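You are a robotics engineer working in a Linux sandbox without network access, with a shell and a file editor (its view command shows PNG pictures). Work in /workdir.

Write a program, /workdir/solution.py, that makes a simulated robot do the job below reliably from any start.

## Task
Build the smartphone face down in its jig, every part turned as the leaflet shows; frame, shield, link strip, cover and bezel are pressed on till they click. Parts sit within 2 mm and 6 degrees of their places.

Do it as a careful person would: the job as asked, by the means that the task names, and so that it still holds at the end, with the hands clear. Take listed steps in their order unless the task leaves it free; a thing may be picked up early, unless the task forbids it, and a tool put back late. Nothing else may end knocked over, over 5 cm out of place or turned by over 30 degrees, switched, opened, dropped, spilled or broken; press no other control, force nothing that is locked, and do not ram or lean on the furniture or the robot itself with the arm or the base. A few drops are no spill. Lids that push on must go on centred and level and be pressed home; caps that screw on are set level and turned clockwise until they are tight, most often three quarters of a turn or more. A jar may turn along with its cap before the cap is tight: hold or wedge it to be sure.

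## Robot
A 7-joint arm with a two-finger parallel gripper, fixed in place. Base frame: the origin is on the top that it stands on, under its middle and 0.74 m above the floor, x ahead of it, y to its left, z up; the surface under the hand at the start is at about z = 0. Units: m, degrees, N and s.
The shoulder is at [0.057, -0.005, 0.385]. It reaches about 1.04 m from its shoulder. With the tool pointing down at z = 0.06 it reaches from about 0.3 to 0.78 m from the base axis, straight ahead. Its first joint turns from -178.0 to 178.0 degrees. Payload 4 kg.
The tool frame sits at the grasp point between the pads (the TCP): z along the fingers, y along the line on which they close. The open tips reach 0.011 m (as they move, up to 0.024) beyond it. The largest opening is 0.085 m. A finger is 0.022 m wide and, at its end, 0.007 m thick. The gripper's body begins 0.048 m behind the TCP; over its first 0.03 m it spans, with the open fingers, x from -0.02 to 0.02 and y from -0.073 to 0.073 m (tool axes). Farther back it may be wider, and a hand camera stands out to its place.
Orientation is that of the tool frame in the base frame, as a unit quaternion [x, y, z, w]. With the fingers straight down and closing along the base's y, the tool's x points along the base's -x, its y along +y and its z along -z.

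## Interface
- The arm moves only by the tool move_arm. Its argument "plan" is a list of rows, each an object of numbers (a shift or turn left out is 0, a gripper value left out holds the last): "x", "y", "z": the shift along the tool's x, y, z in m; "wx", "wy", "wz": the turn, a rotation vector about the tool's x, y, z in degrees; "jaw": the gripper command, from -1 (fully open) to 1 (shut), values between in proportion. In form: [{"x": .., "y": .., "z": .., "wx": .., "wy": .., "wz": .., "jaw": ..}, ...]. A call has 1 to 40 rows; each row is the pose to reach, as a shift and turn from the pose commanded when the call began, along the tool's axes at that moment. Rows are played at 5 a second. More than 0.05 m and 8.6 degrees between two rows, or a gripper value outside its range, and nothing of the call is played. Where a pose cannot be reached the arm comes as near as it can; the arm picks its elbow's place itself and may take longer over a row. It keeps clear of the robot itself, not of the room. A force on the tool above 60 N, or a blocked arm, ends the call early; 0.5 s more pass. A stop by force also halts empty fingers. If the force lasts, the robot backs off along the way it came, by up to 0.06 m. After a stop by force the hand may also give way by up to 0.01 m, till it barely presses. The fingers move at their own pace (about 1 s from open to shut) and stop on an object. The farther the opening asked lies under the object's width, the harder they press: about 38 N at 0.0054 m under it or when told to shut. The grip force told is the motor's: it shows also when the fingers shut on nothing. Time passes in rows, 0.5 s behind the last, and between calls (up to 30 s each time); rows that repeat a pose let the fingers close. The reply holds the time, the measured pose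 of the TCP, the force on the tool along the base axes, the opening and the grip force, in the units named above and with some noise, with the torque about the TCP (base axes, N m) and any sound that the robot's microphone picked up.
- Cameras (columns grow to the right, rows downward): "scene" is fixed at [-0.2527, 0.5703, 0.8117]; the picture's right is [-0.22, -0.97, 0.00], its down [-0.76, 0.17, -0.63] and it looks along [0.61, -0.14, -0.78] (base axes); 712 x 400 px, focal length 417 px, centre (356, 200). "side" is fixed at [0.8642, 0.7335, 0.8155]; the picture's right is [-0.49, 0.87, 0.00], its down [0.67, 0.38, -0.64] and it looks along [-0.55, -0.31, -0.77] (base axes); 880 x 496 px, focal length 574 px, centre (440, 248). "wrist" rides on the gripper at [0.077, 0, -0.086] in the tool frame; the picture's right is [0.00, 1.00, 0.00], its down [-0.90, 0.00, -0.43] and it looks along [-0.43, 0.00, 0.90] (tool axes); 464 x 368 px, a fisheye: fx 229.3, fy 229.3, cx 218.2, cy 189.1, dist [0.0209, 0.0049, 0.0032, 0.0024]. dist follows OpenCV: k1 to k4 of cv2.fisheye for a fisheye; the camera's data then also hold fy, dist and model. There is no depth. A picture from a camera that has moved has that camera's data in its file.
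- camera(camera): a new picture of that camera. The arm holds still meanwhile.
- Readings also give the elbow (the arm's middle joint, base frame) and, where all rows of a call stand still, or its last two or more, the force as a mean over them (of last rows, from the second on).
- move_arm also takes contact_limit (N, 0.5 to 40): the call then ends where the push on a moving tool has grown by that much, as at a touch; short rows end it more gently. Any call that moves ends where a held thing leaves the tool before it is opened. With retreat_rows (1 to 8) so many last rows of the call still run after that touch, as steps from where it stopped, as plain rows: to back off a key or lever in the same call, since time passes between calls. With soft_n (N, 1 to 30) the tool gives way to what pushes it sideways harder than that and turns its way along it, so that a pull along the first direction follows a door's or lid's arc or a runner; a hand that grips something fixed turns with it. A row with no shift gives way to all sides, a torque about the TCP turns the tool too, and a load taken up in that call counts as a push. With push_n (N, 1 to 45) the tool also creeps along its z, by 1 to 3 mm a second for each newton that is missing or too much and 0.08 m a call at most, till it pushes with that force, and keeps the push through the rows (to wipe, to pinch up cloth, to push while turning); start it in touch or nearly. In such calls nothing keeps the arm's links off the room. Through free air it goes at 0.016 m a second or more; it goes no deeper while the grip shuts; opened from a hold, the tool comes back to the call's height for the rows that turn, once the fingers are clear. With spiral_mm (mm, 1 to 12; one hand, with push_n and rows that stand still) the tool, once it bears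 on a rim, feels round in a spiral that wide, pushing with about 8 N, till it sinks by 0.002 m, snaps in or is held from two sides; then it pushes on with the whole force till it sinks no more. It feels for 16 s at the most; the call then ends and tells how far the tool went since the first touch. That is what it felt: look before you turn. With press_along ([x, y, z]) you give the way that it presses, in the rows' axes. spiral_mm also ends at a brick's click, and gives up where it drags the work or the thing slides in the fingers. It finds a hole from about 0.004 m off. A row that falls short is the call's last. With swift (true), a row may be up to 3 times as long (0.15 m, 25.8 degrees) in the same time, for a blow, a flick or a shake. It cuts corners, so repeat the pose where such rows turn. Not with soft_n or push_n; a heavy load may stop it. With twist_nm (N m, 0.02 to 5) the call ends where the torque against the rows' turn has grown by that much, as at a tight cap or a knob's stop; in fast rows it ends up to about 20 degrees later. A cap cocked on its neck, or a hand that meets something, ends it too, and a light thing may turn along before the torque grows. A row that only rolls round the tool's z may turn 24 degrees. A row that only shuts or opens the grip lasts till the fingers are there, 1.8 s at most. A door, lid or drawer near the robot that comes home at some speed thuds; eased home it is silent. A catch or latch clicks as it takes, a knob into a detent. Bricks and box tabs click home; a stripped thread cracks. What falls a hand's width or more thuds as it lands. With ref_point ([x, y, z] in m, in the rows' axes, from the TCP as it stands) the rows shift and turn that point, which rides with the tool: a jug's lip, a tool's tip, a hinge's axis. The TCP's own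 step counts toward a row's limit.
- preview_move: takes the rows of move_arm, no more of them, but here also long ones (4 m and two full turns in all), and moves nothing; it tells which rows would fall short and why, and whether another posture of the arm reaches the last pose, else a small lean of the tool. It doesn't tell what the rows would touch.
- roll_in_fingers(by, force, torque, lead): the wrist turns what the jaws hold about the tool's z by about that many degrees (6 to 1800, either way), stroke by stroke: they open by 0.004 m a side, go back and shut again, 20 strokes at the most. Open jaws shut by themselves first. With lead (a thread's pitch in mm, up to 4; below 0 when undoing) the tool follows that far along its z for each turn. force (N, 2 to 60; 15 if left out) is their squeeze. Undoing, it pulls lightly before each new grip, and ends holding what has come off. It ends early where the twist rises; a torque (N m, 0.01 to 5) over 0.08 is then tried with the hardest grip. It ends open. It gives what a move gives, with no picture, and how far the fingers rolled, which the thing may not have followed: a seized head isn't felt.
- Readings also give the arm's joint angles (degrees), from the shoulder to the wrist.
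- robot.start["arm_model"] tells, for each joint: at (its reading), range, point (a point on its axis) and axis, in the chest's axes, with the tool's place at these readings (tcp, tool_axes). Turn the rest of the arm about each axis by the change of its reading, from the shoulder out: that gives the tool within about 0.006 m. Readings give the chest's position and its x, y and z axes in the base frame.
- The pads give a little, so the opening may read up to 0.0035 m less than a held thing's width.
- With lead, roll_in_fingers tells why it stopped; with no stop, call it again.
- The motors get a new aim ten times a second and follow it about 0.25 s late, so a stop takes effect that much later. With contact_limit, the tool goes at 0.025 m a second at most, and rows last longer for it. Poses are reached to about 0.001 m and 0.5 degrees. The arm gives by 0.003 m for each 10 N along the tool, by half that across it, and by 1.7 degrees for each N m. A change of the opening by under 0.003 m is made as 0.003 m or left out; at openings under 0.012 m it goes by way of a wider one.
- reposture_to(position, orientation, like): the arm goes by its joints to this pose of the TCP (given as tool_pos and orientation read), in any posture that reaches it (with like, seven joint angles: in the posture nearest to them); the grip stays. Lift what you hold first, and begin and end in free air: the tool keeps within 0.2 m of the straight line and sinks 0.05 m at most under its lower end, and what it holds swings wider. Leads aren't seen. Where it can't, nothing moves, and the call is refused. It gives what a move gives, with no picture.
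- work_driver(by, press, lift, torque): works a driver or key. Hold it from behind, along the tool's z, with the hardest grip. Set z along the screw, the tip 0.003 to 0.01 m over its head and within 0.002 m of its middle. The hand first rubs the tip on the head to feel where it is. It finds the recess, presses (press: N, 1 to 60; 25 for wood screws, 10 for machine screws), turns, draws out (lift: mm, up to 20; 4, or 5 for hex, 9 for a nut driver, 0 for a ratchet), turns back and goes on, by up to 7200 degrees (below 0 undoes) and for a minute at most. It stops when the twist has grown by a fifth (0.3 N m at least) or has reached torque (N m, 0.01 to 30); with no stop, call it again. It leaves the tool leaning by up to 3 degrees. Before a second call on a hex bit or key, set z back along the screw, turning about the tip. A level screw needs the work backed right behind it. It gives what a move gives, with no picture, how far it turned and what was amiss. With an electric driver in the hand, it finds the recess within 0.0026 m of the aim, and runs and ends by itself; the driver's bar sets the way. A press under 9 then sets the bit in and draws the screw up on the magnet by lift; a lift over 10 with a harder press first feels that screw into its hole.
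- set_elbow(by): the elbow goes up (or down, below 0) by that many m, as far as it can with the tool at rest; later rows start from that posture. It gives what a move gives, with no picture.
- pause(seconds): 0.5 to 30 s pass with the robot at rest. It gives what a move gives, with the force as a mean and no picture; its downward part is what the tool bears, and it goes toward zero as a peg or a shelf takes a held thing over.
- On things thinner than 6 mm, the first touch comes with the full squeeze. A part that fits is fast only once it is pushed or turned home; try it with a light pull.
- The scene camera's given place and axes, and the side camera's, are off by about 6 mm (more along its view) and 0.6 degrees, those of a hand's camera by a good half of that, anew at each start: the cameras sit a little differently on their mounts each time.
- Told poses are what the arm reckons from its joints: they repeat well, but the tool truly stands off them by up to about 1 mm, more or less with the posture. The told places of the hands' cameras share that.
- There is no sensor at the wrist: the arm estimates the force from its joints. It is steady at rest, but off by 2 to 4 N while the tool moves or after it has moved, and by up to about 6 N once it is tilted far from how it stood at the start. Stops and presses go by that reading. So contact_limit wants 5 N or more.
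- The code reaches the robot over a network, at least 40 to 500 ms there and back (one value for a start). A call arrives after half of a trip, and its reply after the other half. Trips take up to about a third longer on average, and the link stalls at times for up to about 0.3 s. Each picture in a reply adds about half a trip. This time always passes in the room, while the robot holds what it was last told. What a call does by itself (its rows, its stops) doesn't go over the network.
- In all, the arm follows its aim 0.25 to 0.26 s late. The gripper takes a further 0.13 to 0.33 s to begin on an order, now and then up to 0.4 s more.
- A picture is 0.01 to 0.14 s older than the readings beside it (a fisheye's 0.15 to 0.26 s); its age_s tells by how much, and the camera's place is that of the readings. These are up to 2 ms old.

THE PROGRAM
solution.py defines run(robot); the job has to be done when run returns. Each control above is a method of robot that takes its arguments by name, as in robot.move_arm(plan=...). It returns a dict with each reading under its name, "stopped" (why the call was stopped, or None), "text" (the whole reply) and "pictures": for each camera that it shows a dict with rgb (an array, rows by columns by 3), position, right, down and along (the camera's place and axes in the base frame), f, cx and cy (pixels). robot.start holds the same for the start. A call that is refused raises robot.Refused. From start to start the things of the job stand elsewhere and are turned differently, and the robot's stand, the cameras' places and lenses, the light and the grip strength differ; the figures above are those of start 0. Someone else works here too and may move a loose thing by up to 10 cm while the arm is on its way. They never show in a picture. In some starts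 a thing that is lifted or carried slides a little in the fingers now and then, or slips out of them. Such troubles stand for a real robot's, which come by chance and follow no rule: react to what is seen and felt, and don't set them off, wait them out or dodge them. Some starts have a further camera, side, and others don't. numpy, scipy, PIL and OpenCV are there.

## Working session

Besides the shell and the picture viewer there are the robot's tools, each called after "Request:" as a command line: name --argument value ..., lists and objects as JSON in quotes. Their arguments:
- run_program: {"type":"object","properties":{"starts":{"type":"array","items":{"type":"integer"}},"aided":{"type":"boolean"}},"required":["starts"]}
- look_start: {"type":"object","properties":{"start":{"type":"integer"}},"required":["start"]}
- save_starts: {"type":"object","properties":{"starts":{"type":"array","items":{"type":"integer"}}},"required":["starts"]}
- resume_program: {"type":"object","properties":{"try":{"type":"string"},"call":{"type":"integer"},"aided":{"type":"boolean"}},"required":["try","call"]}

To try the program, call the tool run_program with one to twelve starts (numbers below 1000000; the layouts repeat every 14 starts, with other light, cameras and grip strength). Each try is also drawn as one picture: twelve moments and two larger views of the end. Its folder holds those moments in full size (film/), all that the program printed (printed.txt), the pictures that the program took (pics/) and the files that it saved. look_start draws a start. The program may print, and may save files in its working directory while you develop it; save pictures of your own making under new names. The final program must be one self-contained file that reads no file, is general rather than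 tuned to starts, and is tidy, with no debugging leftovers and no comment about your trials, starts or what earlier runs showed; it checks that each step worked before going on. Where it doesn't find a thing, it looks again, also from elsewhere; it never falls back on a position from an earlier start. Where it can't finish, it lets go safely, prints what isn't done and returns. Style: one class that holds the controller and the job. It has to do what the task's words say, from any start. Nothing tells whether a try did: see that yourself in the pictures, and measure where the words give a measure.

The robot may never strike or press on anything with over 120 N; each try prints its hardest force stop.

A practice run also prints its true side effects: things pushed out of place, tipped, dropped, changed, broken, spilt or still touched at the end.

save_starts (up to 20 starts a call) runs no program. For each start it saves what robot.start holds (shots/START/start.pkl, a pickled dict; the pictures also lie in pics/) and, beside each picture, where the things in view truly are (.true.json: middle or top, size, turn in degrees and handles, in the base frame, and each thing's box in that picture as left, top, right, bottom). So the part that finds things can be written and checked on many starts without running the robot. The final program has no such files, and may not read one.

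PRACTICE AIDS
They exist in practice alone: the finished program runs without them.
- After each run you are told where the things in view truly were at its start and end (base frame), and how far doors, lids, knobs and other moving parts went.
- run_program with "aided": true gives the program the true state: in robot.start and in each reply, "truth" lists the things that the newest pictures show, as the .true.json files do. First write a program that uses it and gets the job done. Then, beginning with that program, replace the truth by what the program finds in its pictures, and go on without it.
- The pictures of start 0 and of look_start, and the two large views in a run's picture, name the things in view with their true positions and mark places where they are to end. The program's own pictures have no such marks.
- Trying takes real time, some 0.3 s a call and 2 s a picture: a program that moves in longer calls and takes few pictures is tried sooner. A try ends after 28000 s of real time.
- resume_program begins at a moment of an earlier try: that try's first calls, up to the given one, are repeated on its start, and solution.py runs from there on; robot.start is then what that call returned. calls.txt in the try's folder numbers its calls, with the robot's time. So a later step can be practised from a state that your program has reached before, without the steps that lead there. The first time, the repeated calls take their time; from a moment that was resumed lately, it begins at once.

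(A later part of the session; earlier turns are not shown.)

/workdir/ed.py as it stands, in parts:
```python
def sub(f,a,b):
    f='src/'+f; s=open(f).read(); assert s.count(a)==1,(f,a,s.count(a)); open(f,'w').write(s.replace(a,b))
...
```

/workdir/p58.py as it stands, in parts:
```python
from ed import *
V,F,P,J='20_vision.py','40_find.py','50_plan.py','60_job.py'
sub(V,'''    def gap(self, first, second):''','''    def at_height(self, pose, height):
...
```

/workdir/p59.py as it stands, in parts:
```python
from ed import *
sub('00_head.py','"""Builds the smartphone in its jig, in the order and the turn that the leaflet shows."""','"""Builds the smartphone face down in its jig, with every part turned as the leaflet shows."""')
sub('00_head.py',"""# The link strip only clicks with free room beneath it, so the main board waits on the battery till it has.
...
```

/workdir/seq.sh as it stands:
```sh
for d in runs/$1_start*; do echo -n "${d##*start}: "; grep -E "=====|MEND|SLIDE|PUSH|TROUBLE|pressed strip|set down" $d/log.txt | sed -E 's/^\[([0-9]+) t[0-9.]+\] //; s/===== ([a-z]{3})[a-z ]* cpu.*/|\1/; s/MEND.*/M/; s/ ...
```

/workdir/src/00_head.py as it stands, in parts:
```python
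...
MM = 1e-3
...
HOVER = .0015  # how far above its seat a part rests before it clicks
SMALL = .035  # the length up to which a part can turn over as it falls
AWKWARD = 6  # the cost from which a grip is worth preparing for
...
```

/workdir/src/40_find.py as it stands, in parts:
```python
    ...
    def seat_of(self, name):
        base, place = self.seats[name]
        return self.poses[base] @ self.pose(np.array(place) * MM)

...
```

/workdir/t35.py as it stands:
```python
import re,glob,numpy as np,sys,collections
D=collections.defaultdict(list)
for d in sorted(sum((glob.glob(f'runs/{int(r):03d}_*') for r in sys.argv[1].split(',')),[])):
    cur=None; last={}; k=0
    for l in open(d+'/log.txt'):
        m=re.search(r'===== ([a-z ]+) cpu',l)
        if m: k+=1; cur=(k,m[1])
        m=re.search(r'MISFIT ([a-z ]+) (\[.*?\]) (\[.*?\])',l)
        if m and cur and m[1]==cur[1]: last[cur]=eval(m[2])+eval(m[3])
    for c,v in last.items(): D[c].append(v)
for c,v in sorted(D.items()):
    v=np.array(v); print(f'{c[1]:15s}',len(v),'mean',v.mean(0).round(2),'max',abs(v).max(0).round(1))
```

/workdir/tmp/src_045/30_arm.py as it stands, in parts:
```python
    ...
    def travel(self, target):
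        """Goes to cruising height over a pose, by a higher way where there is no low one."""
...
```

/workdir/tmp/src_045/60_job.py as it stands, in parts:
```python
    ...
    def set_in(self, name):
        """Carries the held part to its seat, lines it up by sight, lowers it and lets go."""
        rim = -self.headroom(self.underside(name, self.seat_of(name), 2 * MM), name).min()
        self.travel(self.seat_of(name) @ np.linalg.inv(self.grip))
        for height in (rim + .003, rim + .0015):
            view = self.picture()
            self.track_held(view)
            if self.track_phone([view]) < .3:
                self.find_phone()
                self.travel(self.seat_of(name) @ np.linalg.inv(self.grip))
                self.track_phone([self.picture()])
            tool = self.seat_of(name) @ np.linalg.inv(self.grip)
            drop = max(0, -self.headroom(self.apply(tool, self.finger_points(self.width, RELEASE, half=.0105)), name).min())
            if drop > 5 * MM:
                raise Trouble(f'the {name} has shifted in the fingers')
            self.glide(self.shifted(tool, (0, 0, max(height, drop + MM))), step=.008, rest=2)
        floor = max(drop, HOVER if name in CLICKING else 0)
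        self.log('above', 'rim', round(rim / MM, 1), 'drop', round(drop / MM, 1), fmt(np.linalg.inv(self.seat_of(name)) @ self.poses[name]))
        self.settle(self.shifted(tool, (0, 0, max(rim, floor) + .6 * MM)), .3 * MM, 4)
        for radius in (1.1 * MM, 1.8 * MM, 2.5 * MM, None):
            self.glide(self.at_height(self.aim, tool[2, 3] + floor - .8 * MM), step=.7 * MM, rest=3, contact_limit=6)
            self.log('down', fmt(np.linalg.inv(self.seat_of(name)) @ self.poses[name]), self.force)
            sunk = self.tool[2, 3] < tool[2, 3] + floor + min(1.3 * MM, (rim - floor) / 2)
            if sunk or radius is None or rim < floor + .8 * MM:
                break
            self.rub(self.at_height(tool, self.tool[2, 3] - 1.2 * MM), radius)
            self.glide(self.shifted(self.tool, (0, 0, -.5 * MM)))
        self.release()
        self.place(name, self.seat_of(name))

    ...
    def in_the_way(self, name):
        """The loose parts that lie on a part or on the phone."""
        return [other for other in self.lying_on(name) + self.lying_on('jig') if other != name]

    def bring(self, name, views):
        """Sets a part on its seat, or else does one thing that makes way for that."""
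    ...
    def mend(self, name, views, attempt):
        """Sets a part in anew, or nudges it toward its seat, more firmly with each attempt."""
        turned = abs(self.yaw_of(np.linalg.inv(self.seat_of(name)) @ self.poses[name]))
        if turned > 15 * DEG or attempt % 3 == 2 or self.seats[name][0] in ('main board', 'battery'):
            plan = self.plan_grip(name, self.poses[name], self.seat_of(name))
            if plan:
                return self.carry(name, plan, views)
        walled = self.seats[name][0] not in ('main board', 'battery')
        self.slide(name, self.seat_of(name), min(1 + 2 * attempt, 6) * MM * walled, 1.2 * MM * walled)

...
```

```bash
cd /workdir; cat > p61.py <<'E'
from ed import *
sub('00_head.py','''SMALL = .035 ''','''CATCH = .0043  # how far above its seat the link strip is clear of its catch, which can flick the loose board away
SMALL = .035 ''')
sub('60_job.py','''2 * MM), name).min()
        self.travel(self.seat_of(name) @ np.linalg.inv(self.grip))
        for height''','''2 * MM), name).min()
        rim = max(rim, CATCH) if name == 'link strip' else rim
        self.travel(self.seat_of(name) @ np.linalg.inv(self.grip))
        for height''')
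sub('60_job.py','''more firmly with each attempt."""
''','''more firmly with each attempt."""
        if self.in_the_way(name):
            return self.bring(name, views)
''')
E
python3 p61.py; python3 mk.py e_job.py; rm -rf tmp/src_050; cp -r src tmp/src_050
```

```text
(no output)
```

Request:
run_program --starts '[174,185,186,187,188,189,190,191,192,193,194,195]'

```text
start 174: the program ran to its end; ended at 1398 s after 1126 calls; force stops 1, the hardest at 60 N; side effects: none; picture: runs/050_start174/film.png
truly, at the start (base frame, m): display panel middle [0.451, 0.46, 0.008], turned 61.0 degrees; black loudspeaker middle [0.151, 0.326, 0.014], turned 178.0 degrees; blue charging board middle [0.097, 0.327, 0.013], turned 178.0 degrees; vibration motor middle [0.103, 0.389, 0.014], turned 178.0 degrees; green main board middle [0.144, 0.264, 0.014], turned 178.0 degrees; white earpiece middle [0.251, 0.385, 0.014], turned 178.0 degrees; gold camera middle [0.201, 0.386, 0.014], turned 178.0 degrees; silver camera middle [0.153, 0.388, 0.015], turned 178.0 degrees; flat phone battery middle [0.347, 0.451, 0.002], turned 58.0 degrees; phone frame middle [0.599, 0.303, 0.013], turned 90.0 degrees; copper shield middle [0.203, 0.269, 0.009], turned 140.0 degrees; orange link strip middle [0.034, 0.357, 0.012], turned 178.0 degrees; teal phone cover middle [0.726, 0.336, 0.009], turned -178.0 degrees; camera bezel middle [0.221, 0.337, 0.013], turned 178.0 degrees; phone jig middle [0.39, 0.305, 0.013], turned 180.0 degrees; blue parts tray middle [0.634, 0.332, 0.006], turned -178.0 degrees
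truly, at the end (base frame, m): display panel middle [0.39, 0.305, 0.022], turned -180.0 degrees; black loudspeaker middle [0.409, 0.356, 0.028], turned 180.0 degrees; blue charging board middle [0.389, 0.356, 0.028], turned -180.0 degrees; vibration motor middle [0.371, 0.356, 0.028], turned -180.0 degrees; green main board middle [0.391, 0.276, 0.029], turned -180.0 degrees; white earpiece middle [0.407, 0.253, 0.028], turned -180.0 degrees; gold camera middle [0.388, 0.253, 0.029], turned -180.0 degrees; silver camera middle [0.372, 0.253, 0.029], turned 180.0 degrees; flat phone battery middle [0.391, 0.319, 0.028], turned -180.0 degrees; phone frame middle [0.39, 0.305, 0.025], turned -180.0 degrees; copper shield middle [0.406, 0.276, 0.032], turned -179.0 degrees; orange link strip middle [0.389, 0.319, 0.031], turned -180.0 degrees; teal phone cover middle [0.39, 0.305, 0.031], turned -180.0 degrees; camera bezel middle [0.38, 0.253, 0.037], turned 178.0 degrees; phone jig middle [0.39, 0.305, 0.013], turned -180.0 degrees; blue parts tray middle [0.634, 0.332, 0.006], turned -178.0 degrees
the charging board slipped out of the fingers; trying again
looking for the charging board
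the charging board slipped out of the fingers; trying again
the phone is built

start 185: the program ran to its end; ended at 1380 s after 1017 calls; force stops 1, the hardest at 60 N; side effects: none; picture: runs/050_start185/film.png
truly, at the start (base frame, m): display panel middle [0.68, -0.176, 0.013], turned -79.0 degrees; black loudspeaker middle [0.343, 0.046, 0.014], turned 135.0 degrees; blue charging board middle [0.305, 0.084, 0.013], turned 135.0 degrees; vibration motor middle [0.351, 0.125, 0.014], turned 135.0 degrees; green main board middle [0.296, 0.006, 0.014], turned 135.0 degrees; white earpiece middle [0.456, 0.021, 0.014], turned 135.0 degrees; gold camera middle [0.421, 0.056, 0.014], turned 135.0 degrees; silver camera middle [0.387, 0.09, 0.015], turned 135.0 degrees; flat phone battery middle [0.558, 0.059, 0.002], turned 177.0 degrees; phone frame middle [0.762, -0.3, 0.016], turned 130.0 degrees; copper shield middle [0.345, -0.033, 0.01], turned -148.0 degrees; orange link strip middle [0.279, 0.149, 0.012], turned 135.0 degrees; teal phone cover middle [0.775, -0.335, 0.009], turned 148.0 degrees; camera bezel middle [0.402, 0.007, 0.013], turned 135.0 degrees; blue parts tray middle [0.336, 0.053, 0.007], turned 135.0 degrees; phone jig middle [0.491, -0.131, 0.013], turned 135.0 degrees
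truly, at the end (base frame, m): display panel middle [0.492, -0.131, 0.022], turned 135.0 degrees; black loudspeaker middle [0.542, -0.107, 0.028], turned 135.0 degrees; blue charging board middle [0.528, -0.093, 0.028], turned 134.0 degrees; vibration motor middle [0.514, -0.08, 0.028], turned 135.0 degrees; green main board middle [0.472, -0.151, 0.029], turned 135.0 degrees; white earpiece middle [0.466, -0.178, 0.028], turned 134.0 degrees; gold camera middle [0.453, -0.165, 0.029], turned 135.0 degrees; silver camera middle [0.442, -0.154, 0.029], turned 135.0 degrees; flat phone battery middle [0.502, -0.121, 0.028], turned 135.0 degrees; phone frame middle [0.492, -0.131, 0.025], turned 135.0 degrees; copper shield middle [0.483, -0.162, 0.032], turned 136.0 degrees; orange link strip middle [0.501, -0.12, 0.032], turned 136.0 degrees; teal phone cover middle [0.492, -0.131, 0.031], turned 135.0 degrees; camera bezel middle [0.448, -0.16, 0.037], turned 135.0 degrees; phone jig middle [0.492, -0.131, 0.013], turned 135.0 degrees; blue parts tray middle [0.697, -0.287, 0.006], turned 148.0 degrees
looking for the battery
the fingers missed the link strip; trying again
the phone is built

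start 186: the program ran to its end; ended at 1442 s after 936 calls; force stops 1, the hardest at 60 N; side effects: none; picture: runs/050_start186/film.png
truly, at the start (base frame, m): display panel middle [0.765, -0.184, 0.009], turned -54.0 degrees; black loudspeaker middle [0.414, 0.046, 0.014], turned 135.0 degrees; blue charging board middle [0.375, 0.084, 0.013], turned 135.0 degrees; vibration motor middle [0.422, 0.125, 0.014], turned 135.0 degrees; green main board middle [0.366, 0.006, 0.014], turned 135.0 degrees; white earpiece middle [0.527, 0.021, 0.014], turned 135.0 degrees; gold camera middle [0.491, 0.056, 0.014], turned 135.0 degrees; silver camera middle [0.457, 0.09, 0.015], turned 135.0 degrees; flat phone battery middle [0.579, 0.072, 0.008], turned -175.0 degrees; phone frame middle [0.726, -0.366, 0.013], turned 101.0 degrees; copper shield middle [0.315, 0.057, 0.012], turned 135.0 degrees; orange link strip middle [0.35, 0.149, 0.012], turned 135.0 degrees; teal phone cover middle [0.809, -0.419, 0.009], turned 134.0 degrees; camera bezel middle [0.473, 0.007, 0.013], turned 135.0 degrees; smartphone leaflet middle [0.332, -0.275, 0.133], turned 143.0 degrees; phone jig middle [0.562, -0.131, 0.013], turned 135.0 degrees
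truly, at the end (base frame, m): display panel middle [0.563, -0.131, 0.022], turned 135.0 degrees; black loudspeaker middle [0.613, -0.108, 0.028], turned 135.0 degrees; blue charging board middle [0.599, -0.094, 0.028], turned 135.0 degrees; vibration motor middle [0.585, -0.08, 0.028], turned 135.0 degrees; green main board middle [0.542, -0.152, 0.029], turned 135.0 degrees; white earpiece middle [0.537, -0.178, 0.028], turned 135.0 degrees; gold camera middle [0.524, -0.165, 0.029], turned 135.0 degrees; silver camera middle [0.513, -0.154, 0.029], turned 135.0 degrees; flat phone battery middle [0.573, -0.121, 0.028], turned 135.0 degrees; phone frame middle [0.563, -0.131, 0.025], turned 135.0 degrees; copper shield middle [0.553, -0.162, 0.032], turned 134.0 degrees; orange link strip middle [0.572, -0.121, 0.032], turned 135.0 degrees; teal phone cover middle [0.563, -0.131, 0.031], turned 135.0 degrees; camera bezel middle [0.519, -0.16, 0.037], turned 135.0 degrees; phone jig middle [0.562, -0.131, 0.013], turned 135.0 degrees; smartphone leaflet middle [0.332, -0.275, 0.133], turned 143.0 degrees
the battery slipped out of the fingers; trying again
the phone is built

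start 187: the program ran to its end; ended at 1452 s after 964 calls; force stops 0; side effects: none; picture: runs/050_start187/film.png
truly, at the start (base frame, m): display panel middle [0.869, -0.302, 0.015], turned -179.0 degrees; black loudspeaker middle [0.412, 0.051, 0.014], turned 137.0 degrees; blue charging board middle [0.372, 0.088, 0.013], turned 137.0 degrees; vibration motor middle [0.417, 0.131, 0.014], turned 137.0 degrees; green main board middle [0.366, 0.009, 0.014], turned 137.0 degrees; white earpiece middle [0.526, 0.03, 0.014], turned 137.0 degrees; gold camera middle [0.489, 0.064, 0.014], turned 137.0 degrees; silver camera middle [0.454, 0.097, 0.015], turned 137.0 degrees; flat phone battery middle [0.395, 0.232, 0.01], turned -79.0 degrees; phone frame middle [0.728, -0.204, 0.013], turned -57.0 degrees; copper shield middle [0.312, 0.059, 0.012], turned 137.0 degrees; orange link strip middle [0.344, 0.152, 0.012], turned 137.0 degrees; teal phone cover middle [0.853, -0.3, 0.009], turned 156.0 degrees; camera bezel middle [0.473, 0.014, 0.013], turned 137.0 degrees; blue parts tray middle [0.405, 0.058, 0.007], turned 137.0 degrees
truly, at the end (base frame, m): display panel middle [0.563, -0.131, 0.022], turned 135.0 degrees; black loudspeaker middle [0.613, -0.108, 0.028], turned 135.0 degrees; blue charging board middle [0.599, -0.094, 0.028], turned 135.0 degrees; vibration motor middle [0.585, -0.08, 0.028], turned 135.0 degrees; green main board middle [0.542, -0.152, 0.029], turned 135.0 degrees; white earpiece middle [0.537, -0.179, 0.028], turned 135.0 degrees; gold camera middle [0.524, -0.165, 0.029], turned 135.0 degrees; silver camera middle [0.513, -0.154, 0.029], turned 135.0 degrees; flat phone battery middle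 [0.573, -0.121, 0.028], turned 135.0 degrees; phone frame middle [0.563, -0.131, 0.025], turned 135.0 degrees; copper shield middle [0.553, -0.162, 0.032], turned 134.0 degrees; orange link strip middle [0.572, -0.121, 0.032], turned 134.0 degrees; teal phone cover middle [0.563, -0.131, 0.031], turned 135.0 degrees; camera bezel middle [0.519, -0.16, 0.037], turned 135.0 degrees; phone jig middle [0.562, -0.131, 0.013], turned 135.0 degrees; blue parts tray middle [0.769, -0.262, 0.006], turned 156.0 degrees
the display slipped out of the fingers; trying again
the fingers missed the battery; trying again
looking for the battery
the phone is built

start 188: the program ran to its end; ended at 1162 s after 880 calls; force stops 0; side effects: none; picture: runs/050_start188/film.png
truly, at the start (base frame, m): display panel middle [0.451, 0.46, 0.008], turned 61.0 degrees; black loudspeaker middle [0.151, 0.326, 0.014], turned 178.0 degrees; blue charging board middle [0.097, 0.327, 0.013], turned 178.0 degrees; vibration motor middle [0.103, 0.389, 0.014], turned 178.0 degrees; green main board middle [0.144, 0.264, 0.014], turned 178.0 degrees; white earpiece middle [0.251, 0.385, 0.014], turned 178.0 degrees; gold camera middle [0.201, 0.386, 0.014], turned 178.0 degrees; silver camera middle [0.153, 0.388, 0.015], turned 178.0 degrees; flat phone battery middle [0.347, 0.451, 0.002], turned 58.0 degrees; phone frame middle [0.599, 0.303, 0.013], turned 90.0 degrees; copper shield middle [0.203, 0.269, 0.009], turned 140.0 degrees; orange link strip middle [0.034, 0.357, 0.012], turned 178.0 degrees; teal phone cover middle [0.726, 0.336, 0.009], turned -178.0 degrees; camera bezel middle [0.221, 0.337, 0.013], turned 178.0 degrees; phone jig middle [0.39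, 0.305, 0.013], turned 180.0 degrees; blue parts tray middle [0.141, 0.326, 0.007], turned 178.0 degrees
truly, at the end (base frame, m): display panel middle [0.39, 0.305, 0.022], turned -180.0 degrees; black loudspeaker middle [0.409, 0.357, 0.028], turned 180.0 degrees; blue charging board middle [0.389, 0.357, 0.028], turned 180.0 degrees; vibration motor middle [0.371, 0.357, 0.028], turned -180.0 degrees; green main board middle [0.39, 0.276, 0.029], turned -180.0 degrees; white earpiece middle [0.406, 0.254, 0.028], turned -180.0 degrees; gold camera middle [0.388, 0.254, 0.029], turned -180.0 degrees; silver camera middle [0.372, 0.254, 0.029], turned -180.0 degrees; flat phone battery middle [0.39, 0.319, 0.028], turned -180.0 degrees; phone frame middle [0.39, 0.305, 0.025], turned 180.0 degrees; copper shield middle [0.406, 0.276, 0.032], turned 180.0 degrees; orange link strip middle [0.389, 0.319, 0.032], turned 180.0 degrees; teal phone cover middle [0.39, 0.305, 0.031], turned 180.0 degrees; camera bezel middle [0.38, 0.253, 0.037], turned 180.0 degrees; phone jig middle [0.39, 0.305, 0.013], turned 180.0 degrees; blue parts tray middle [0.141, 0.326, 0.007], turned 178.0 degrees
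the shield slipped out of the fingers; trying again
the phone is built

start 189: the program ran to its end; ended at 1533 s after 920 calls; force stops 1, the hardest at 60 N; side effects: none; picture: runs/050_start189/film.png
truly, at the start (base frame, m): display panel middle [0.582, 0.227, 0.013], turned 97.0 degrees; black loudspeaker middle [0.16, 0.325, 0.014], turned 180.0 degrees; blue charging board middle [0.106, 0.325, 0.013], turned 180.0 degrees; vibration motor middle [0.11, 0.387, 0.014], turned 180.0 degrees; green main board middle [0.155, 0.263, 0.014], turned 180.0 degrees; white earpiece middle [0.258, 0.387, 0.014], turned 180.0 degrees; gold camera middle [0.208, 0.387, 0.014], turned 180.0 degrees; silver camera middle [0.16, 0.387, 0.015], turned 180.0 degrees; flat phone battery middle [-0.017, 0.316, 0.01], turned 154.0 degrees; phone frame middle [0.669, 0.373, 0.014], turned -56.0 degrees; copper shield middle [0.082, 0.263, 0.012], turned 180.0 degrees; orange link strip middle [0.042, 0.353, 0.012], turned 180.0 degrees; teal phone cover middle [0.762, 0.343, 0.009], turned -172.0 degrees; camera bezel middle [0.23, 0.339, 0.013], turned 180.0 degrees; phone jig middle [0.39, 0.305, 0.013], turned 180.0 degrees; blue parts tray middle [0.15, 0.325, 0.007], turned 180.0 degrees
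truly, at the end (base frame, m): display panel middle [0.39, 0.305, 0.022], turned 180.0 degrees; black loudspeaker middle [0.409, 0.356, 0.028], turned 180.0 degrees; blue charging board middle [0.389, 0.356, 0.028], turned 180.0 degrees; vibration motor middle [0.37, 0.356, 0.028], turned 180.0 degrees; green main board middle [0.39, 0.276, 0.029], turned -180.0 degrees; white earpiece middle [0.406, 0.253, 0.028], turned -179.0 degrees; gold camera middle [0.387, 0.253, 0.029], turned -180.0 degrees; silver camera middle [0.371, 0.253, 0.029], turned 180.0 degrees; flat phone battery middle [0.39, 0.319, 0.028], turned 180.0 degrees; phone frame middle [0.39, 0.305, 0.025], turned 180.0 degrees; copper shield middle [0.406, 0.276, 0.032], turned 180.0 degrees; orange link strip middle [0.389, 0.318, 0.032], turned -180.0 degrees; teal phone cover middle [0.39, 0.305, 0.031], turned 180.0 degrees; camera bezel middle [0.379, 0.253, 0.037], turned 180.0 degrees; phone jig middle [0.39, 0.305, 0.013], turned -180.0 degrees; smartphone leaflet middle [0.423, 0.016, 0.133], turned 174.0 degrees
the phone is built

start 190: the program ran to its end; ended at 983 s after 820 calls; force stops 1, the hardest at 60 N; side effects: none; picture: runs/050_start190/film.png
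truly, at the start (base frame, m): display panel middle [0.681, 0.004, 0.011], turned -42.0 degrees; black loudspeaker middle [0.343, 0.188, 0.014], turned 135.0 degrees; blue charging board middle [0.305, 0.226, 0.013], turned 135.0 degrees; vibration motor middle [0.351, 0.267, 0.014], turned 135.0 degrees; green main board middle [0.296, 0.147, 0.014], turned 135.0 degrees; white earpiece middle [0.456, 0.162, 0.014], turned 135.0 degrees; gold camera middle [0.421, 0.197, 0.014], turned 135.0 degrees; silver camera middle [0.387, 0.231, 0.015], turned 135.0 degrees; flat phone battery middle [0.512, -0.136, 0.009], turned 44.0 degrees; phone frame middle [0.764, -0.132, 0.015], turned -40.0 degrees; copper shield middle [0.345, 0.113, 0.009], turned 38.0 degrees; orange link strip middle [0.279, 0.291, 0.012], turned 135.0 degrees; teal phone cover middle [0.762, -0.197, 0.009], turned 140.0 degrees; camera bezel middle [0.402, 0.148, 0.013], turned 135.0 degrees; smartphone leaflet middle [0.311, -0.219, 0.133], turned 123.0 degrees; phone jig middle [0.491, 0.011, 0.013], turned 135.0 degrees
truly, at the end (base frame, m): display panel middle [0.492, 0.011, 0.022], turned 135.0 degrees; black loudspeaker middle [0.542, 0.034, 0.028], turned 135.0 degrees; blue charging board middle [0.528, 0.048, 0.028], turned 135.0 degrees; vibration motor middle [0.514, 0.061, 0.028], turned 135.0 degrees; green main board middle [0.471, -0.009, 0.029], turned 135.0 degrees; white earpiece middle [0.466, -0.036, 0.028], turned 135.0 degrees; gold camera middle [0.452, -0.023, 0.029], turned 135.0 degrees; silver camera middle [0.441, -0.012, 0.029], turned 135.0 degrees; flat phone battery middle [0.502, 0.021, 0.028], turned 135.0 degrees; phone frame middle [0.492, 0.011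, 0.025], turned 135.0 degrees; copper shield middle [0.482, -0.02, 0.032], turned -45.0 degrees; orange link strip middle [0.5, 0.021, 0.031], turned 136.0 degrees; teal phone cover middle [0.492, 0.011, 0.031], turned 135.0 degrees; camera bezel middle [0.447, -0.018, 0.037], turned 135.0 degrees; phone jig middle [0.491, 0.011, 0.013], turned 135.0 degrees; smartphone leaflet middle [0.311, -0.219, 0.133], turned 123.0 degrees
the phone is built

start 191: the program ran to its end; ended at 1266 s after 1006 calls; force stops 0; side effects: none; picture: runs/050_start191/film.png
truly, at the start (base frame, m): display panel middle [0.756, -0.29, 0.013], turned 27.0 degrees; black loudspeaker middle [0.272, 0.117, 0.014], turned 135.0 degrees; blue charging board middle [0.234, 0.155, 0.013], turned 135.0 degrees; vibration motor middle [0.281, 0.196, 0.014], turned 135.0 degrees; green main board middle [0.225, 0.076, 0.014], turned 135.0 degrees; white earpiece middle [0.385, 0.091, 0.014], turned 135.0 degrees; gold camera middle [0.35, 0.127, 0.014], turned 135.0 degrees; silver camera middle [0.316, 0.161, 0.015], turned 135.0 degrees; flat phone battery middle [0.445, 0.138, 0.002], turned 139.0 degrees; phone frame middle [0.553, -0.247, 0.013], turned -122.0 degrees; copper shield middle [0.286, 0.046, 0.01], turned 119.0 degrees; orange link strip middle [0.209, 0.22, 0.012], turned 135.0 degrees; teal phone cover middle [0.696, -0.282, 0.009], turned 140.0 degrees; camera bezel middle [0.332, 0.077, 0.013], turned 135.0 degrees; blue parts tray middle [0.265, 0.124, 0.007], turned 135.0 degrees; phone jig middle [0.421, -0.06, 0.013], turned 135.0 degrees
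truly, at the end (base frame, m): display panel middle [0.421, -0.06, 0.022], turned 135.0 degrees; black loudspeaker middle [0.47, -0.037, 0.028], turned 135.0 degrees; blue charging board middle [0.456, -0.023, 0.028], turned 135.0 degrees; vibration motor middle [0.443, -0.01, 0.028], turned 135.0 degrees; green main board middle [0.4, -0.081, 0.029], turned 135.0 degrees; white earpiece middle [0.395, -0.108, 0.028], turned 135.0 degrees; gold camera middle [0.382, -0.095, 0.029], turned 134.0 degrees; silver camera middle [0.371, -0.083, 0.029], turned 134.0 degrees; flat phone battery middle [0.43, -0.05, 0.028], turned 135.0 degrees; phone frame middle [0.421, -0.06, 0.025], turned 135.0 degrees; copper shield middle [0.411, -0.092, 0.032], turned 135.0 degrees; orange link strip middle [0.429, -0.05, 0.032], turned 135.0 degrees; teal phone cover middle [0.421, -0.06, 0.031], turned 135.0 degrees; camera bezel middle [0.376, -0.089, 0.037], turned 134.0 degrees; phone jig middle [0.421, -0.06, 0.013], turned 135.0 degrees; smartphone leaflet middle [0.272, -0.27, 0.133], turned 127.0 degrees
the shield slipped out of the fingers; trying again
the phone is built

start 192: the program ran to its end; ended at 1175 s after 908 calls; force stops 0; side effects: none; picture: runs/050_start192/film.png
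truly, at the start (base frame, m): display panel middle [0.639, -0.136, 0.013], turned 143.0 degrees; black loudspeaker middle [0.344, 0.13, 0.014], turned 134.0 degrees; blue charging board middle [0.306, 0.169, 0.013], turned 134.0 degrees; vibration motor middle [0.354, 0.209, 0.014], turned 134.0 degrees; green main board middle [0.295, 0.091, 0.014], turned 134.0 degrees; white earpiece middle [0.456, 0.102, 0.014], turned 134.0 degrees; gold camera middle [0.422, 0.138, 0.014], turned 134.0 degrees; silver camera middle [0.388, 0.173, 0.015], turned 134.0 degrees; flat phone battery middle [0.431, 0.043, 0.011], turned 23.0 degrees; phone frame middle [0.736, -0.198, 0.015], turned -114.0 degrees; copper shield middle [0.245, 0.143, 0.012], turned 134.0 degrees; orange link strip middle [0.282, 0.234, 0.012], turned 134.0 degrees; teal phone cover middle [0.787, -0.246, 0.009], turned 143.0 degrees; camera bezel middle [0.402, 0.089, 0.013], turned 134.0 degrees; phone jig middle [0.491, -0.06, 0.013], turned 135.0 degrees; blue parts tray middle [0.337, 0.137, 0.007], turned 134.0 degrees
truly, at the end (base frame, m): display panel middle [0.491, -0.06, 0.022], turned 135.0 degrees; black loudspeaker middle [0.541, -0.037, 0.028], turned 135.0 degrees; blue charging board middle [0.527, -0.023, 0.028], turned 135.0 degrees; vibration motor middle [0.514, -0.01, 0.028], turned 135.0 degrees; green main board middle [0.471, -0.081, 0.029], turned 135.0 degrees; white earpiece middle [0.466, -0.108, 0.028], turned 135.0 degrees; gold camera middle [0.453, -0.095, 0.029], turned 135.0 degrees; silver camera middle [0.442, -0.084, 0.029], turned 135.0 degrees; flat phone battery middle [0.501, -0.05, 0.028], turned 135.0 degrees; phone frame middle [0.491, -0.06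, 0.025], turned 135.0 degrees; copper shield middle [0.482, -0.092, 0.032], turned 134.0 degrees; orange link strip middle [0.501, -0.051, 0.032], turned 134.0 degrees; teal phone cover middle [0.491, -0.06, 0.031], turned 135.0 degrees; camera bezel middle [0.447, -0.09, 0.037], turned 135.0 degrees; phone jig middle [0.491, -0.06, 0.013], turned 135.0 degrees; smartphone leaflet middle [0.293, -0.248, 0.133], turned 125.0 degrees
the phone is built

start 193: the program ran to its end; ended at 1127 s after 901 calls; force stops 1, the hardest at 60 N; side effects: none; picture: runs/050_start193/film.png
truly, at the start (base frame, m): display panel middle [0.556, -0.193, 0.013], turned -11.0 degrees; black loudspeaker middle [0.336, 0.137, 0.014], turned 131.0 degrees; blue charging board middle [0.301, 0.177, 0.013], turned 131.0 degrees; vibration motor middle [0.35, 0.215, 0.014], turned 131.0 degrees; green main board middle [0.286, 0.1, 0.014], turned 131.0 degrees; white earpiece middle [0.447, 0.103, 0.014], turned 131.0 degrees; gold camera middle [0.414, 0.141, 0.014], turned 131.0 degrees; silver camera middle [0.383, 0.177, 0.015], turned 131.0 degrees; flat phone battery middle [0.596, -0.094, 0.013], turned 124.0 degrees; phone frame middle [0.723, -0.198, 0.015], turned -45.0 degrees; copper shield middle [0.392, 0.123, 0.009], turned 34.0 degrees; orange link strip middle [0.28, 0.244, 0.012], turned 131.0 degrees; teal phone cover middle [0.782, -0.229, 0.009], turned 148.0 degrees; camera bezel middle [0.4, 0.1, 0.013], turned 128.0 degrees; phone jig middle [0.491, -0.06, 0.013], turned 135.0 degrees; smartphone leaflet middle [0.315, -0.253, 0.133], turned 132.0 degrees
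truly, at the end (base frame, m): display panel middle [0.491, -0.06, 0.022], turned 135.0 degrees; black loudspeaker middle [0.541, -0.037, 0.028], turned 135.0 degrees; blue charging board middle [0.527, -0.023, 0.028], turned 135.0 degrees; vibration motor middle [0.513, -0.01, 0.028], turned 135.0 degrees; green main board middle [0.47, -0.081, 0.029], turned 135.0 degrees; white earpiece middle [0.465, -0.108, 0.028], turned 135.0 degrees; gold camera middle [0.452, -0.094, 0.029], turned 134.0 degrees; silver camera middle [0.441, -0.083, 0.029], turned 135.0 degrees; flat phone battery middle [0.501, -0.05, 0.028], turned 135.0 degrees; phone frame middle [0.491, -0.06, 0.025], turned 135.0 degrees; copper shield middle [0.481, -0.092, 0.032], turned -46.0 degrees; orange link strip middle [0.5, -0.05, 0.031], turned 135.0 degrees; teal phone cover middle [0.491, -0.06, 0.031], turned 135.0 degrees; camera bezel middle [0.447, -0.089, 0.037], turned 135.0 degrees; phone jig middle [0.491, -0.06, 0.013], turned 135.0 degrees; smartphone leaflet middle [0.315, -0.253, 0.133], turned 132.0 degrees
the frame slipped out of the fingers; trying again
looking for the shield
looking for the bezel
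the phone is built

start 194: the program ran to its end; ended at 1312 s after 932 calls; force stops 1, the hardest at 60 N; side effects: none; picture: runs/050_start194/film.png
truly, at the start (base frame, m): display panel middle [0.629, 0.308, 0.013], turned 178.0 degrees; black loudspeaker middle [0.251, 0.324, 0.014], turned 178.0 degrees; blue charging board middle [0.197, 0.326, 0.013], turned 178.0 degrees; vibration motor middle [0.203, 0.388, 0.014], turned 178.0 degrees; green main board middle [0.244, 0.262, 0.014], turned 178.0 degrees; white earpiece middle [0.351, 0.383, 0.014], turned 178.0 degrees; gold camera middle [0.301, 0.384, 0.014], turned 178.0 degrees; silver camera middle [0.253, 0.386, 0.015], turned 178.0 degrees; flat phone battery middle [0.579, 0.466, 0.002], turned -73.0 degrees; phone frame middle [0.727, 0.363, 0.013], turned 129.0 degrees; copper shield middle [0.171, 0.264, 0.012], turned 178.0 degrees; orange link strip middle [0.134, 0.356, 0.012], turned 178.0 degrees; teal phone cover middle [0.814, 0.299, 0.009], turned 177.0 degrees; camera bezel middle [0.322, 0.336, 0.013], turned 178.0 degrees; smartphone leaflet middle [0.426, 0.054, 0.133], turned 173.0 degrees
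truly, at the end (base frame, m): display panel middle [0.49, 0.305, 0.022], turned 180.0 degrees; black loudspeaker middle [0.509, 0.356, 0.028], turned 179.0 degrees; blue charging board middle [0.489, 0.356, 0.028], turned 180.0 degrees; vibration motor middle [0.471, 0.356, 0.028], turned -180.0 degrees; green main board middle [0.49, 0.275, 0.029], turned -180.0 degrees; white earpiece middle [0.506, 0.253, 0.028], turned -180.0 degrees; gold camera middle [0.487, 0.253, 0.029], turned 180.0 degrees; silver camera middle [0.471, 0.253, 0.029], turned -180.0 degrees; flat phone battery middle [0.49, 0.318, 0.028], turned 180.0 degrees; phone frame middle [0.49, 0.305, 0.025], turned 180.0 degrees; copper shield middle [0.505, 0.275, 0.032], turned 178.0 degrees; orange link strip middle [0.489, 0.318, 0.032], turned 179.0 degrees; teal phone cover middle [0.49, 0.305, 0.031], turned 180.0 degrees; camera bezel middle [0.479, 0.253, 0.037], turned 180.0 degrees; phone jig middle [0.49, 0.305, 0.013], turned 180.0 degrees; blue parts tray middle [0.722, 0.304, 0.006], turned 177.0 degrees
the battery slipped out of the fingers; trying again
the phone is built

start 195: the program ran to its end; ended at 1396 s after 889 calls; force stops 1, the hardest at 60 N; side effects: none; picture: runs/050_start195/film.png
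truly, at the start (base frame, m): display panel middle [0.603, 0.403, 0.012], turned 17.0 degrees; black loudspeaker middle [0.193, 0.33, 0.014], turned -180.0 degrees; blue charging board middle [0.139, 0.33, 0.013], turned -180.0 degrees; vibration motor middle [0.143, 0.392, 0.014], turned -180.0 degrees; green main board middle [0.188, 0.268, 0.014], turned -180.0 degrees; white earpiece middle [0.291, 0.392, 0.014], turned -180.0 degrees; gold camera middle [0.241, 0.392, 0.014], turned -180.0 degrees; silver camera middle [0.193, 0.392, 0.015], turned -180.0 degrees; flat phone battery middle [-0.026, 0.356, 0.002], turned 132.0 degrees; phone frame middle [0.749, 0.286, 0.015], turned 155.0 degrees; copper shield middle [0.123, 0.282, 0.01], turned -52.0 degrees; orange link strip middle [0.075, 0.357, 0.012], turned -180.0 degrees; teal phone cover middle [0.799, 0.321, 0.009], turned -174.0 degrees; camera bezel middle [0.263, 0.344, 0.013], turned -180.0 degrees; phone jig middle [0.44, 0.305, 0.013], turned 180.0 degrees; blue parts tray middle [0.183, 0.33, 0.007], turned -180.0 degrees
truly, at the end (base frame, m): display panel middle [0.44, 0.305, 0.022], turned -180.0 degrees; black loudspeaker middle [0.459, 0.356, 0.028], turned -180.0 degrees; blue charging board middle [0.439, 0.356, 0.028], turned -180.0 degrees; vibration motor middle [0.421, 0.356, 0.028], turned -180.0 degrees; green main board middle [0.44, 0.276, 0.029], turned 180.0 degrees; white earpiece middle [0.456, 0.253, 0.028], turned 180.0 degrees; gold camera middle [0.437, 0.252, 0.029], turned -180.0 degrees; silver camera middle [0.422, 0.253, 0.029], turned 180.0 degrees; flat phone battery middle [0.441, 0.319, 0.028], turned -180.0 degrees; phone frame middle [0.44, 0.305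, 0.025], turned 180.0 degrees; copper shield middle [0.456, 0.276, 0.032], turned 0.0 degrees; orange link strip middle [0.44, 0.318, 0.031], turned 180.0 degrees; teal phone cover middle [0.44, 0.305, 0.031], turned 180.0 degrees; camera bezel middle [0.43, 0.253, 0.037], turned 180.0 degrees; phone jig middle [0.44, 0.305, 0.013], turned 180.0 degrees; smartphone leaflet middle [0.469, 0.026, 0.133], turned -174.0 degrees
the phone is built
```

```bash
cd /workdir; sh seq.sh 050; grep -h BOARD runs/050*/log.txt | awk '{$1="";$2="";print}' | tr -d '[]' | awk '{d=sqrt($2*$2+$3*$3); t=$7<0?-$7:$7; if(d>4.5||t>5) print}' | tr '\n' ';'; python3 t35.py 050 | tail -16
```

```text
174: |dis |fra |mot |cha T d T |lou |sil |gol |ear |bat |mai |shi M |lin P |mai |cov |bez M s . 
185: |dis |fra s |mot |cha |lou |sil |gol M s |ear |bat M s |mai |shi M |lin M T M P |mai |cov s p |bez . 
186: |dis |fra |mot |cha |lou |sil |gol |ear |bat T M s M s |mai |shi |lin P |mai |cov p p p p |bez . 
187: |dis s p T |fra |mot |cha |lou |sil |gol |ear |bat T |mai |shi |lin P |mai |cov s p p p s |bez . 
188: |dis |fra |mot |cha |lou |sil |gol |ear |bat |mai |shi T |lin P |mai |cov |bez . 
189: |dis |fra |mot |cha M s M s M |lou |sil |gol |ear |bat |mai |shi |lin P |mai |cov p |bez . 
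190: |dis |fra |mot |cha |lou |sil |gol |ear |bat |mai |shi |lin P |mai |cov |bez . 
191: |dis |fra |mot |cha |lou |sil |gol |ear |bat |mai |shi T |lin P |mai |cov |bez M s . 
192: |dis |fra |mot |cha |lou |sil |gol |ear |bat |mai |shi |lin P |mai |cov M s M s |bez . 
193: |dis |fra T |mot |cha |lou |sil |gol |ear |bat |mai |shi M |lin P |mai |cov |bez . 
194: |dis |fra |mot |cha M s |lou |sil |gol M s |ear |bat T |mai |shi |lin M P |mai |cov p |bez . 
195: |dis |fra |mot |cha |lou |sil |gol M s |ear |bat |mai |shi |lin P |mai |cov p p |bez . 
  BOARD 0. 3.5 0.5  0. -0. -7.8;  BOARD -2.3 -0.5 0.6  0. -0. -8.;  BOARD -2.3 -0.3 0.3  0. -0. -7.8;  BOARD -4.5 -0.8 0.2 0. 0. 2.5;  BOARD -4.1 0.1 0.3 0. 0. 6.5;  BOARD -4.2 -0.1 0.4 0. 0. 6.5;  BOARD -4.4 -3.1 -0.1  0. -0. 1.2;display         12 mean [-0.25 -0.01 -0.23 -0.01 -0.03  0.01] max [0.8 0.7 0.6 0.3 0.4 0.4]
frame           12 mean [-0.16  0.1  -0.67 -0.02 -0.27 -0.24] max [0.5 1.6 1.4 0.3 0.5 0.5]
motor           12 mean [ 0.2  -0.   -0.09  0.13 -0.92 -0.7 ] max [0.7 0.4 0.5 0.6 5.9 2.9]
charging board  12 mean [ 0.06 -0.13  0.02  0.08  0.25  1.06] max [0.4 0.4 0.5 0.9 2.6 2.4]
loudspeaker     12 mean [-0.06  0.06  0.21  0.03  0.19  0.62] max [0.3 0.4 0.5 0.6 2.5 2.4]
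silver camera   12 mean [-0.02 -0.04 -0.18  0.1  -0.23  0.28] max [0.3 0.3 0.5 0.9 2.7 1.5]
gold camera     12 mean [ 0.18 -0.3   0.08 -0.02 -1.23 -1.1 ] max [0.7 0.6 0.8 0.7 5.1 3.8]
earpiece        12 mean [ 0.04 -0.22 -0.09 -0.23 -0.08 -0.84] max [0.4 0.5 0.6 1.2 2.9 4.8]
battery         12 mean [-0.01 -0.24  0.31  0.09  0.58 -0.93] max [0.2 0.7 1.  0.8 2.1 2.5]
main board      12 mean [ 0.12 -0.23 -0.4   0.09 -0.3  -1.62] max [0.6 1.3 1.1 0.8 1.2 5.7]
shield          12 mean [-0.06  0.03  0.92  0.02  1.02  0.22] max [0.6 0.8 2.1 1.8 7.2 2.9]
link strip      12 mean [ 0.2   0.25  1.31  0.35  1.38 -0.65] max [0.8 0.5 1.8 2.1 2.  1.2]
main board      12 mean [ 0.25  0.02  0.13 -0.2  -1.68  1.94] max [0.5 0.6 0.6 1.  3.  4.8]
cover           12 mean [-0.02 -0.53 -0.12 -0.08 -0.12  0.46] max [0.5 1.3 0.8 0.3 0.6 0.9]
bezel           12 mean [-0.22 -0.08  0.2  -0.27 -0.26 -0.37] max [0.5 0.5 1.2 2.5 0.9 5.1]
```

```bash
cd /workdir; ls -lt --time-style=+%H:%M e_*.py | awk '{print $6,$7,$5}' | tr '\n' ';'; echo; ls -d runs/0[12]* runs/03[0-3]* | tr '\n' ' '; for f in e_x3.py e_x4.py e_x5.py; do echo "--- $f"; cut -c1-220 $f; done
```

```text
14:30 e_x7.py 1795;13:58 e_x6.py 1292;09:09 e_true.py 946;08:49 e_gold.py 428;07:00 e_g.py 3437;04:27 e_r.py 2182;01:53 e_job.py 324;01:25 e_x5.py 2797;01:03 e_x4.py 1658;00:20 e_x3.py 5013;23:49 e_x2.py 2163;23:39 e_x1.py 3123;21:54 e_g3.py 1956;21:46 e_g2.py 1382;21:40 e_g1.py 1650;21:33 e_id.py 1467;21:10 e_survey.py 402;
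runs/010_start0 runs/011_start0 runs/012_start7 runs/013_start12 runs/013_start26 runs/014_start11 runs/014_start12 runs/014_start6 runs/015_start11 runs/015_start12 runs/015_start6 runs/015_start9 runs/016_start6 runs/017_start6 runs/018_start6 runs/019_start6 runs/020_start6 runs/021_start6 runs/022_start12 runs/022_start20 runs/022_start23 runs/022_start26 runs/022_start6 runs/022_start9 runs/023_start20 runs/023_start23 runs/023_start6 runs/023_start9 runs/025_start34 runs/025_start37 runs/025_start48 runs/025_start51 runs/025_start62 runs/025_start65 runs/025_start76 runs/025_start90 runs/026_start9 runs/027_start9 runs/028_start9 runs/033_start0 runs/033_start12 runs/033_start5 runs/033_start6 runs/033_start8 runs/033_start9 --- e_x3.py
KEY={'link strip':'strip','frame':'frame','shield':'shield','bezel':'bezel'}
def run(robot):
    b=Dev.make(robot,STATE)
    mode,parts=variant(robot)
    b.log('PARTS',mode,parts)
    def presser(name,place=(0,0)):
        b.open_to(0)
        pose=b.poses[name]
        top=b.models[name]['shape'][b.top_plate(b.models[name],np.array([place]))[0],5]
        point=b.apply(pose,np.r_[place,top])+(0,0,b.tip_reach(0))
        tools=[b.pose(point,(0,0,b.yaw_of(pose)+turn))@FACE_DOWN for turn in np.arange(4)*np.pi/2]
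        tool=min((t for t in tools if b.reaches(t)),key=lambda t:np.linalg.norm(b.gap(b.tool,t)[1]))
        b.travel(tool); b.glide(b.shifted(tool,(0,0,.003)),step=.008,rest=2); tr(b,KEY[name])
        return tool
    def press(name,place=(0,0),force=30):
        n0=b.snaps; tool=presser(name,place)
        for dz in (0,1,2,3,4,5,6,7,8,10,12,14,16,18,20,22):
            side=np.clip(.8*(tool[:3,3]-b.tool[:3,3])[:2],-MM,MM)
            b.glide(b.pose(np.r_[b.aim[:2,3]+side,tool[2,3]-dz*MM],b.turn_of(tool)),step=MM,rest=3)
            b.log('pressed',name,dz,np.round((b.tool[:3,3]-tool[:3,3])*1e3,1),round((b.tool[2,3]-b.tip_reach(0))*1e3,1),b.force[2].round(1),b.snaps-n0); tr(b,KEY[name])
            if b.snaps>n0 or b.force[2]>40: break
        b.glide(b.shifted(tool,(0,0,.003)),step=2*MM); tr(b,KEY[name])
        b.glide(b.lifted(b.aim),step=.008)
    def take_strip(lift=-3.3*MM):
        name='link strip'; views=b.locate(name); seat=b.seat_of(name)
        holds=[b.shifted(b.hold_pose(.01,t,0,0,0),(0,0,lift)) for t in (np.pi/2,-np.pi/2)]
        hold=min((h for h in holds if b.reaches(b.poses[name]@h) and b.reaches(seat@h)),key=lambda h:abs(b.spin_of(b.poses[name]@h))+abs(b.spin_of(seat@h)))
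        plan=dict(hold=hold,width=.01,bite=.003,drop=0)
        b.take(name,plan,views); return plan
    try:
        b.quiet=1; b.prepare(); b.quiet=0
        name='link strip'
        if mode=='show':
            take_strip(); b.open_to(0)
            pic=robot.start['pictures']['scene']; c=np.array(pic['position']); al=np.array(pic['along']); ri=np.array(pic['right']); dn=np.array(pic['down'])
            b.glide(b.shifted(b.aim,(0,0,.3)))
            for d,tilt,ax in ((.13,0,0),(.09,0,0),(.09,35,0),(.09,70,0),(.09,35,1),(.09,60,1)):
                for sg in (1,-1):
                    R=np.c_[sg*ri,-sg*dn,-al]; T=np.eye(4); T[:3,:3]=R; T[:3,3]=c+al*d
                    T=T@b.pose(turn=np.eye(3)[ax]*tilt*DEG)@b.pose((0,0,-.023))
                    try:
                        b.command('reposture_to',position=T[:3,3].tolist(),orientation=Rotation.from_matrix(T[:3,:3]).as_quat().tolist()); b.aim=b.tool
                        b.command('pause',seconds=.5); v=b.fixed_views()[0]; b.log('shown',d,tilt,ax,v['id']); break
                    except OutOfReach: pass
            return
        if mode=='bezel':
            b.poses['cover']=b.inspect('cover',b.poses['cover'])[1]
            b.press=press; b.track_phone=lambda v:None; b.install('bezel'); return
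        for n in ['display','frame']+parts:
            b.log('=====',n); b.install(n); b.command('pause',seconds=.5); b.checkpoint(n)
        b.log('=====',name); tr(b,'board','battery','frame')
        plan=take_strip(-3.3*MM if 'battery' not in parts else -1.2*MM)
        if 'battery' in parts: plan['drop']=.0017
        if mode=='scan':
            b.open_to(0); b.travel(b.seat_of(name)@np.linalg.inv(b.grip)); v=b.picture(); b.track_held(v); b.track_phone([v]); b.checkpoint('held')
            for dx,dy,dw in sorted(itertools.product((-2,-1,0,1,2),(-2,-1,0,1,2),(0,)),key=lambda p:np.hypot(*p[:2]))+[(0,0,2),(0,0,-2)]:
                tool=b.seat_of(name)@b.pose((dx*MM,dy*MM,0),(0,0,dw*DEG))@np.linalg.inv(b.grip)
                b.glide(b.shifted(tool,(0,0,.0035)),step=.006,rest=3); b.settle(b.shifted(tool,(0,0,.0035)),.3*MM,2)
                b.glide(b.shifted(b.aim,(0,0,-.0065)),step=MM,rest=3); a=fmt(np.linalg.inv(b.seat_of(name))@b.poses[name]),b.force[2].round(1)
                b.glide(b.shifted(b.aim,(0,0,-.006)),step=2*MM,rest=3)
                b.log('pressed',dx,dy,dw,*a,np.round((np.linalg.inv(b.seat_of(name))@b.poses[name])[:3,3]*1e3,1),b.force[2].round(1),b.snaps); tr(b,'strip')
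                b.glide(b.shifted(b.aim,(0,0,.0125)),step=3*MM)
                if b.snaps>1: break
            return
        b.set_in(name,plan); b.check(name); b.command('pause',seconds=.5); b.checkpoint(name)
        if mode=='press': press(name)
        if mode=='tap':
            tool=presser(name)
            for up,down in ((4,6),(10,6),(20,6),(30,6),(45,4),(20,14),(30,19)):
                b.glide(b.shifted(tool,(0,0,up*MM)),step=.008,rest=2)
                b.follow([b.shifted(tool,(0,0,-down*MM))]*4); b.log('pressed',up,down,round((b.tool[2,3]-b.tip_reach(0))*1e3,1),b.force[2].round(1),b.snaps); tr(b,'strip')
                b.glide(b.shifted(tool,(0,0,.003)),step=.004,rest=2); tr(b,'strip')
                if b.snaps>1: break
    except Exception: traceback.print_exc()
--- e_x4.py
def two(b,ax,ay,az,bx,by,force,roll,close=0):
    F=b.poses['frame']
    A=b.apply(F,np.array([ax,ay,0])*MM); B=b.apply(F,np.array([bx,by,0])*MM); A[2]=B[2]=az*MM
    d=B-A; w=np.linalg.norm(d)-.007; b.open_to(w); u=d/np.linalg.norm(d)
    yaw=np.arctan2(d[1],d[0])+np.pi/2
    tools=[b.pose((A+B)/2+(0,0,b.tip_reach(w)),(0,0,yaw+t))@FACE_DOWN for t in (0,np.pi)]
    tool=min((t for t in tools if b.reaches(t)),key=lambda t:np.linalg.norm(b.gap(b.tool,t)[1]))
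    axis=np.cross(u,(0,0,1))
    def at(roll,dz): return b.pose(A+(0,0,dz*MM),axis*roll*DEG)@b.pose(-A)@tool
    b.travel(at(roll,0)); b.glide(at(roll,3),step=.008,rest=2); b.picture(); n0=b.snaps
    side=np.zeros(3); m0=np.array(b.reply['moment'])
    for dz in range(0,30,2):
        b.glide(b.shifted(at(roll,-dz),side),step=1.5*MM,rest=3)
        r=np.dot(b.turn_of(b.tool@np.linalg.inv(tool)),axis)/DEG
        err=at(r,0)[:3,3]-b.tool[:3,3]; side=side+np.clip(.8*err*(1,1,0),-MM,MM)
        b.log('pressed',dz,'roll',round(r,1),np.round(-err@F[:3,:3]*1e3,1),b.width,(b.force@F[:3,:3]).round(0),'M',round(float((b.reply['moment']-m0)@axis),2),b.snaps-n0); tr(b,'strip','main board')
        if b.force[2]>force or b.snaps>n0 or err[2]>.007: break
    b.picture()
    b.glide(b.shifted(b.aim,(0,0,(dz+4)*MM)),step=3*MM); tr(b,'strip','main board')
    b.glide(b.lifted(b.aim),step=.008)
    return b.snaps>n0
def run(robot):
    b=Dev.make(robot,STATE)
    try:
        name='link strip'
        for args in ((-10,34.5,33,-3,-3,50,0),(-10,34.5,33,-3,-8,50,2)):
            b.log('TWO',args)
            if two(b,*args): break
        b.check(name)
    except Exception: traceback.print_exc()
--- e_x5.py
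def two(b,ax,ay,bx,by,force,roll,close=0):
    F=b.poses['main board']
    A=b.apply(F,np.array([ax,ay,7.5])*MM); B=b.apply(F,np.array([bx,by,7.5])*MM)
    d=B-A; w=np.linalg.norm(d)-.007; b.open_to(w); u=d/np.linalg.norm(d)
    yaw=np.arctan2(d[1],d[0])+np.pi/2
    tools=[b.pose((A+B)/2+(0,0,b.tip_reach(w)),(0,0,yaw+t))@FACE_DOWN for t in (0,np.pi)]
    tool=min((t for t in tools if b.reaches(t)),key=lambda t:np.linalg.norm(b.gap(b.tool,t)[1]))
    axis=np.cross(u,(0,0,1))
    def at(roll,dz): return b.pose(A+(0,0,dz*MM),axis*roll*DEG)@b.pose(-A)@tool
    b.travel(at(roll,0)); b.glide(at(roll,3),step=.008,rest=2); b.picture(); n0=b.snaps
    side=np.zeros(3); m0=np.array(b.reply['moment'])
    for dz in range(0,34,2):
        b.glide(b.shifted(at(roll,-dz),side),step=1.5*MM,rest=3)
        r=np.dot(b.turn_of(b.tool@np.linalg.inv(tool)),axis)/DEG
        err=at(r,0)[:3,3]-b.tool[:3,3]; side=side+np.clip(.5*err*(1,1,0),-MM,MM)
        b.log('pressed',dz,'roll',round(r,1),np.round(-err@F[:3,:3]*1e3,1),round(b.width*1e3,1),b.reply['gripper_force'],(b.force@F[:3,:3]).round(0),'M',round(float((b.reply['moment']-m0)@axis),2),b.snaps-n0); tr(b,'stri
        if b.force[2]>force or b.snaps>n0 or err[2]>.009 or b.reply['stopped']: break
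    b.picture()
    b.glide(b.shifted(b.aim,(0,0,(dz+4)*MM)),step=3*MM); tr(b,'strip','main board')
    b.glide(b.lifted(b.aim),step=.008)
    return b.snaps>n0
def run(robot):
    b=Dev.make(robot,STATE)
    mode,args=variant(robot)
    b.log('PARTS',mode,args)
    try:
        b.quiet=1; b.prepare(); b.quiet=0
        STEPS['loudspeaker']=('jig',(0,0,20)); STEPS['main board']=('jig',(0,29,20))
        b.install('loudspeaker' if mode=='stand' else 'main board')
        if mode=='stand': b.locate('main board'); b.poses['main board'][2,3]=b.table+.011; b.done.append('main board')
        def track(views):
            pose,share=b.fit('main board',b.poses['main board'],views,(1.5,1.5,.05,.1,.1,1.5),(4,3,2,2),b.bodies('main board'))
            if share>.4: b.poses['main board']=pose
        b.track_phone=track
        b.poses['main board']=b.level(b.poses['main board']); b.poses['main board'][2,3]=b.table+(.011 if mode=='stand' else .02)
        parts=['shield']
        for n in parts:
            b.log('=====',n); b.install(n)
        name='link strip'; b.log('=====',name)
        views=b.locate(name); plan=b.plan_grip(name,b.seat_of(name))
        b.log('PLAN', name, fmt(b.poses[name]), {k: np.round(v, 4) for k, v in plan.items() if k != 'hold'})
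        b.take(name,plan,views); b.set_in(name,plan); b.check(name); b.command('pause',seconds=.5); b.checkpoint(name)
        for a in args:
            b.log('TWO',a)
            if two(b,*a): break
        b.check(name)
    except Exception: traceback.print_exc()
```

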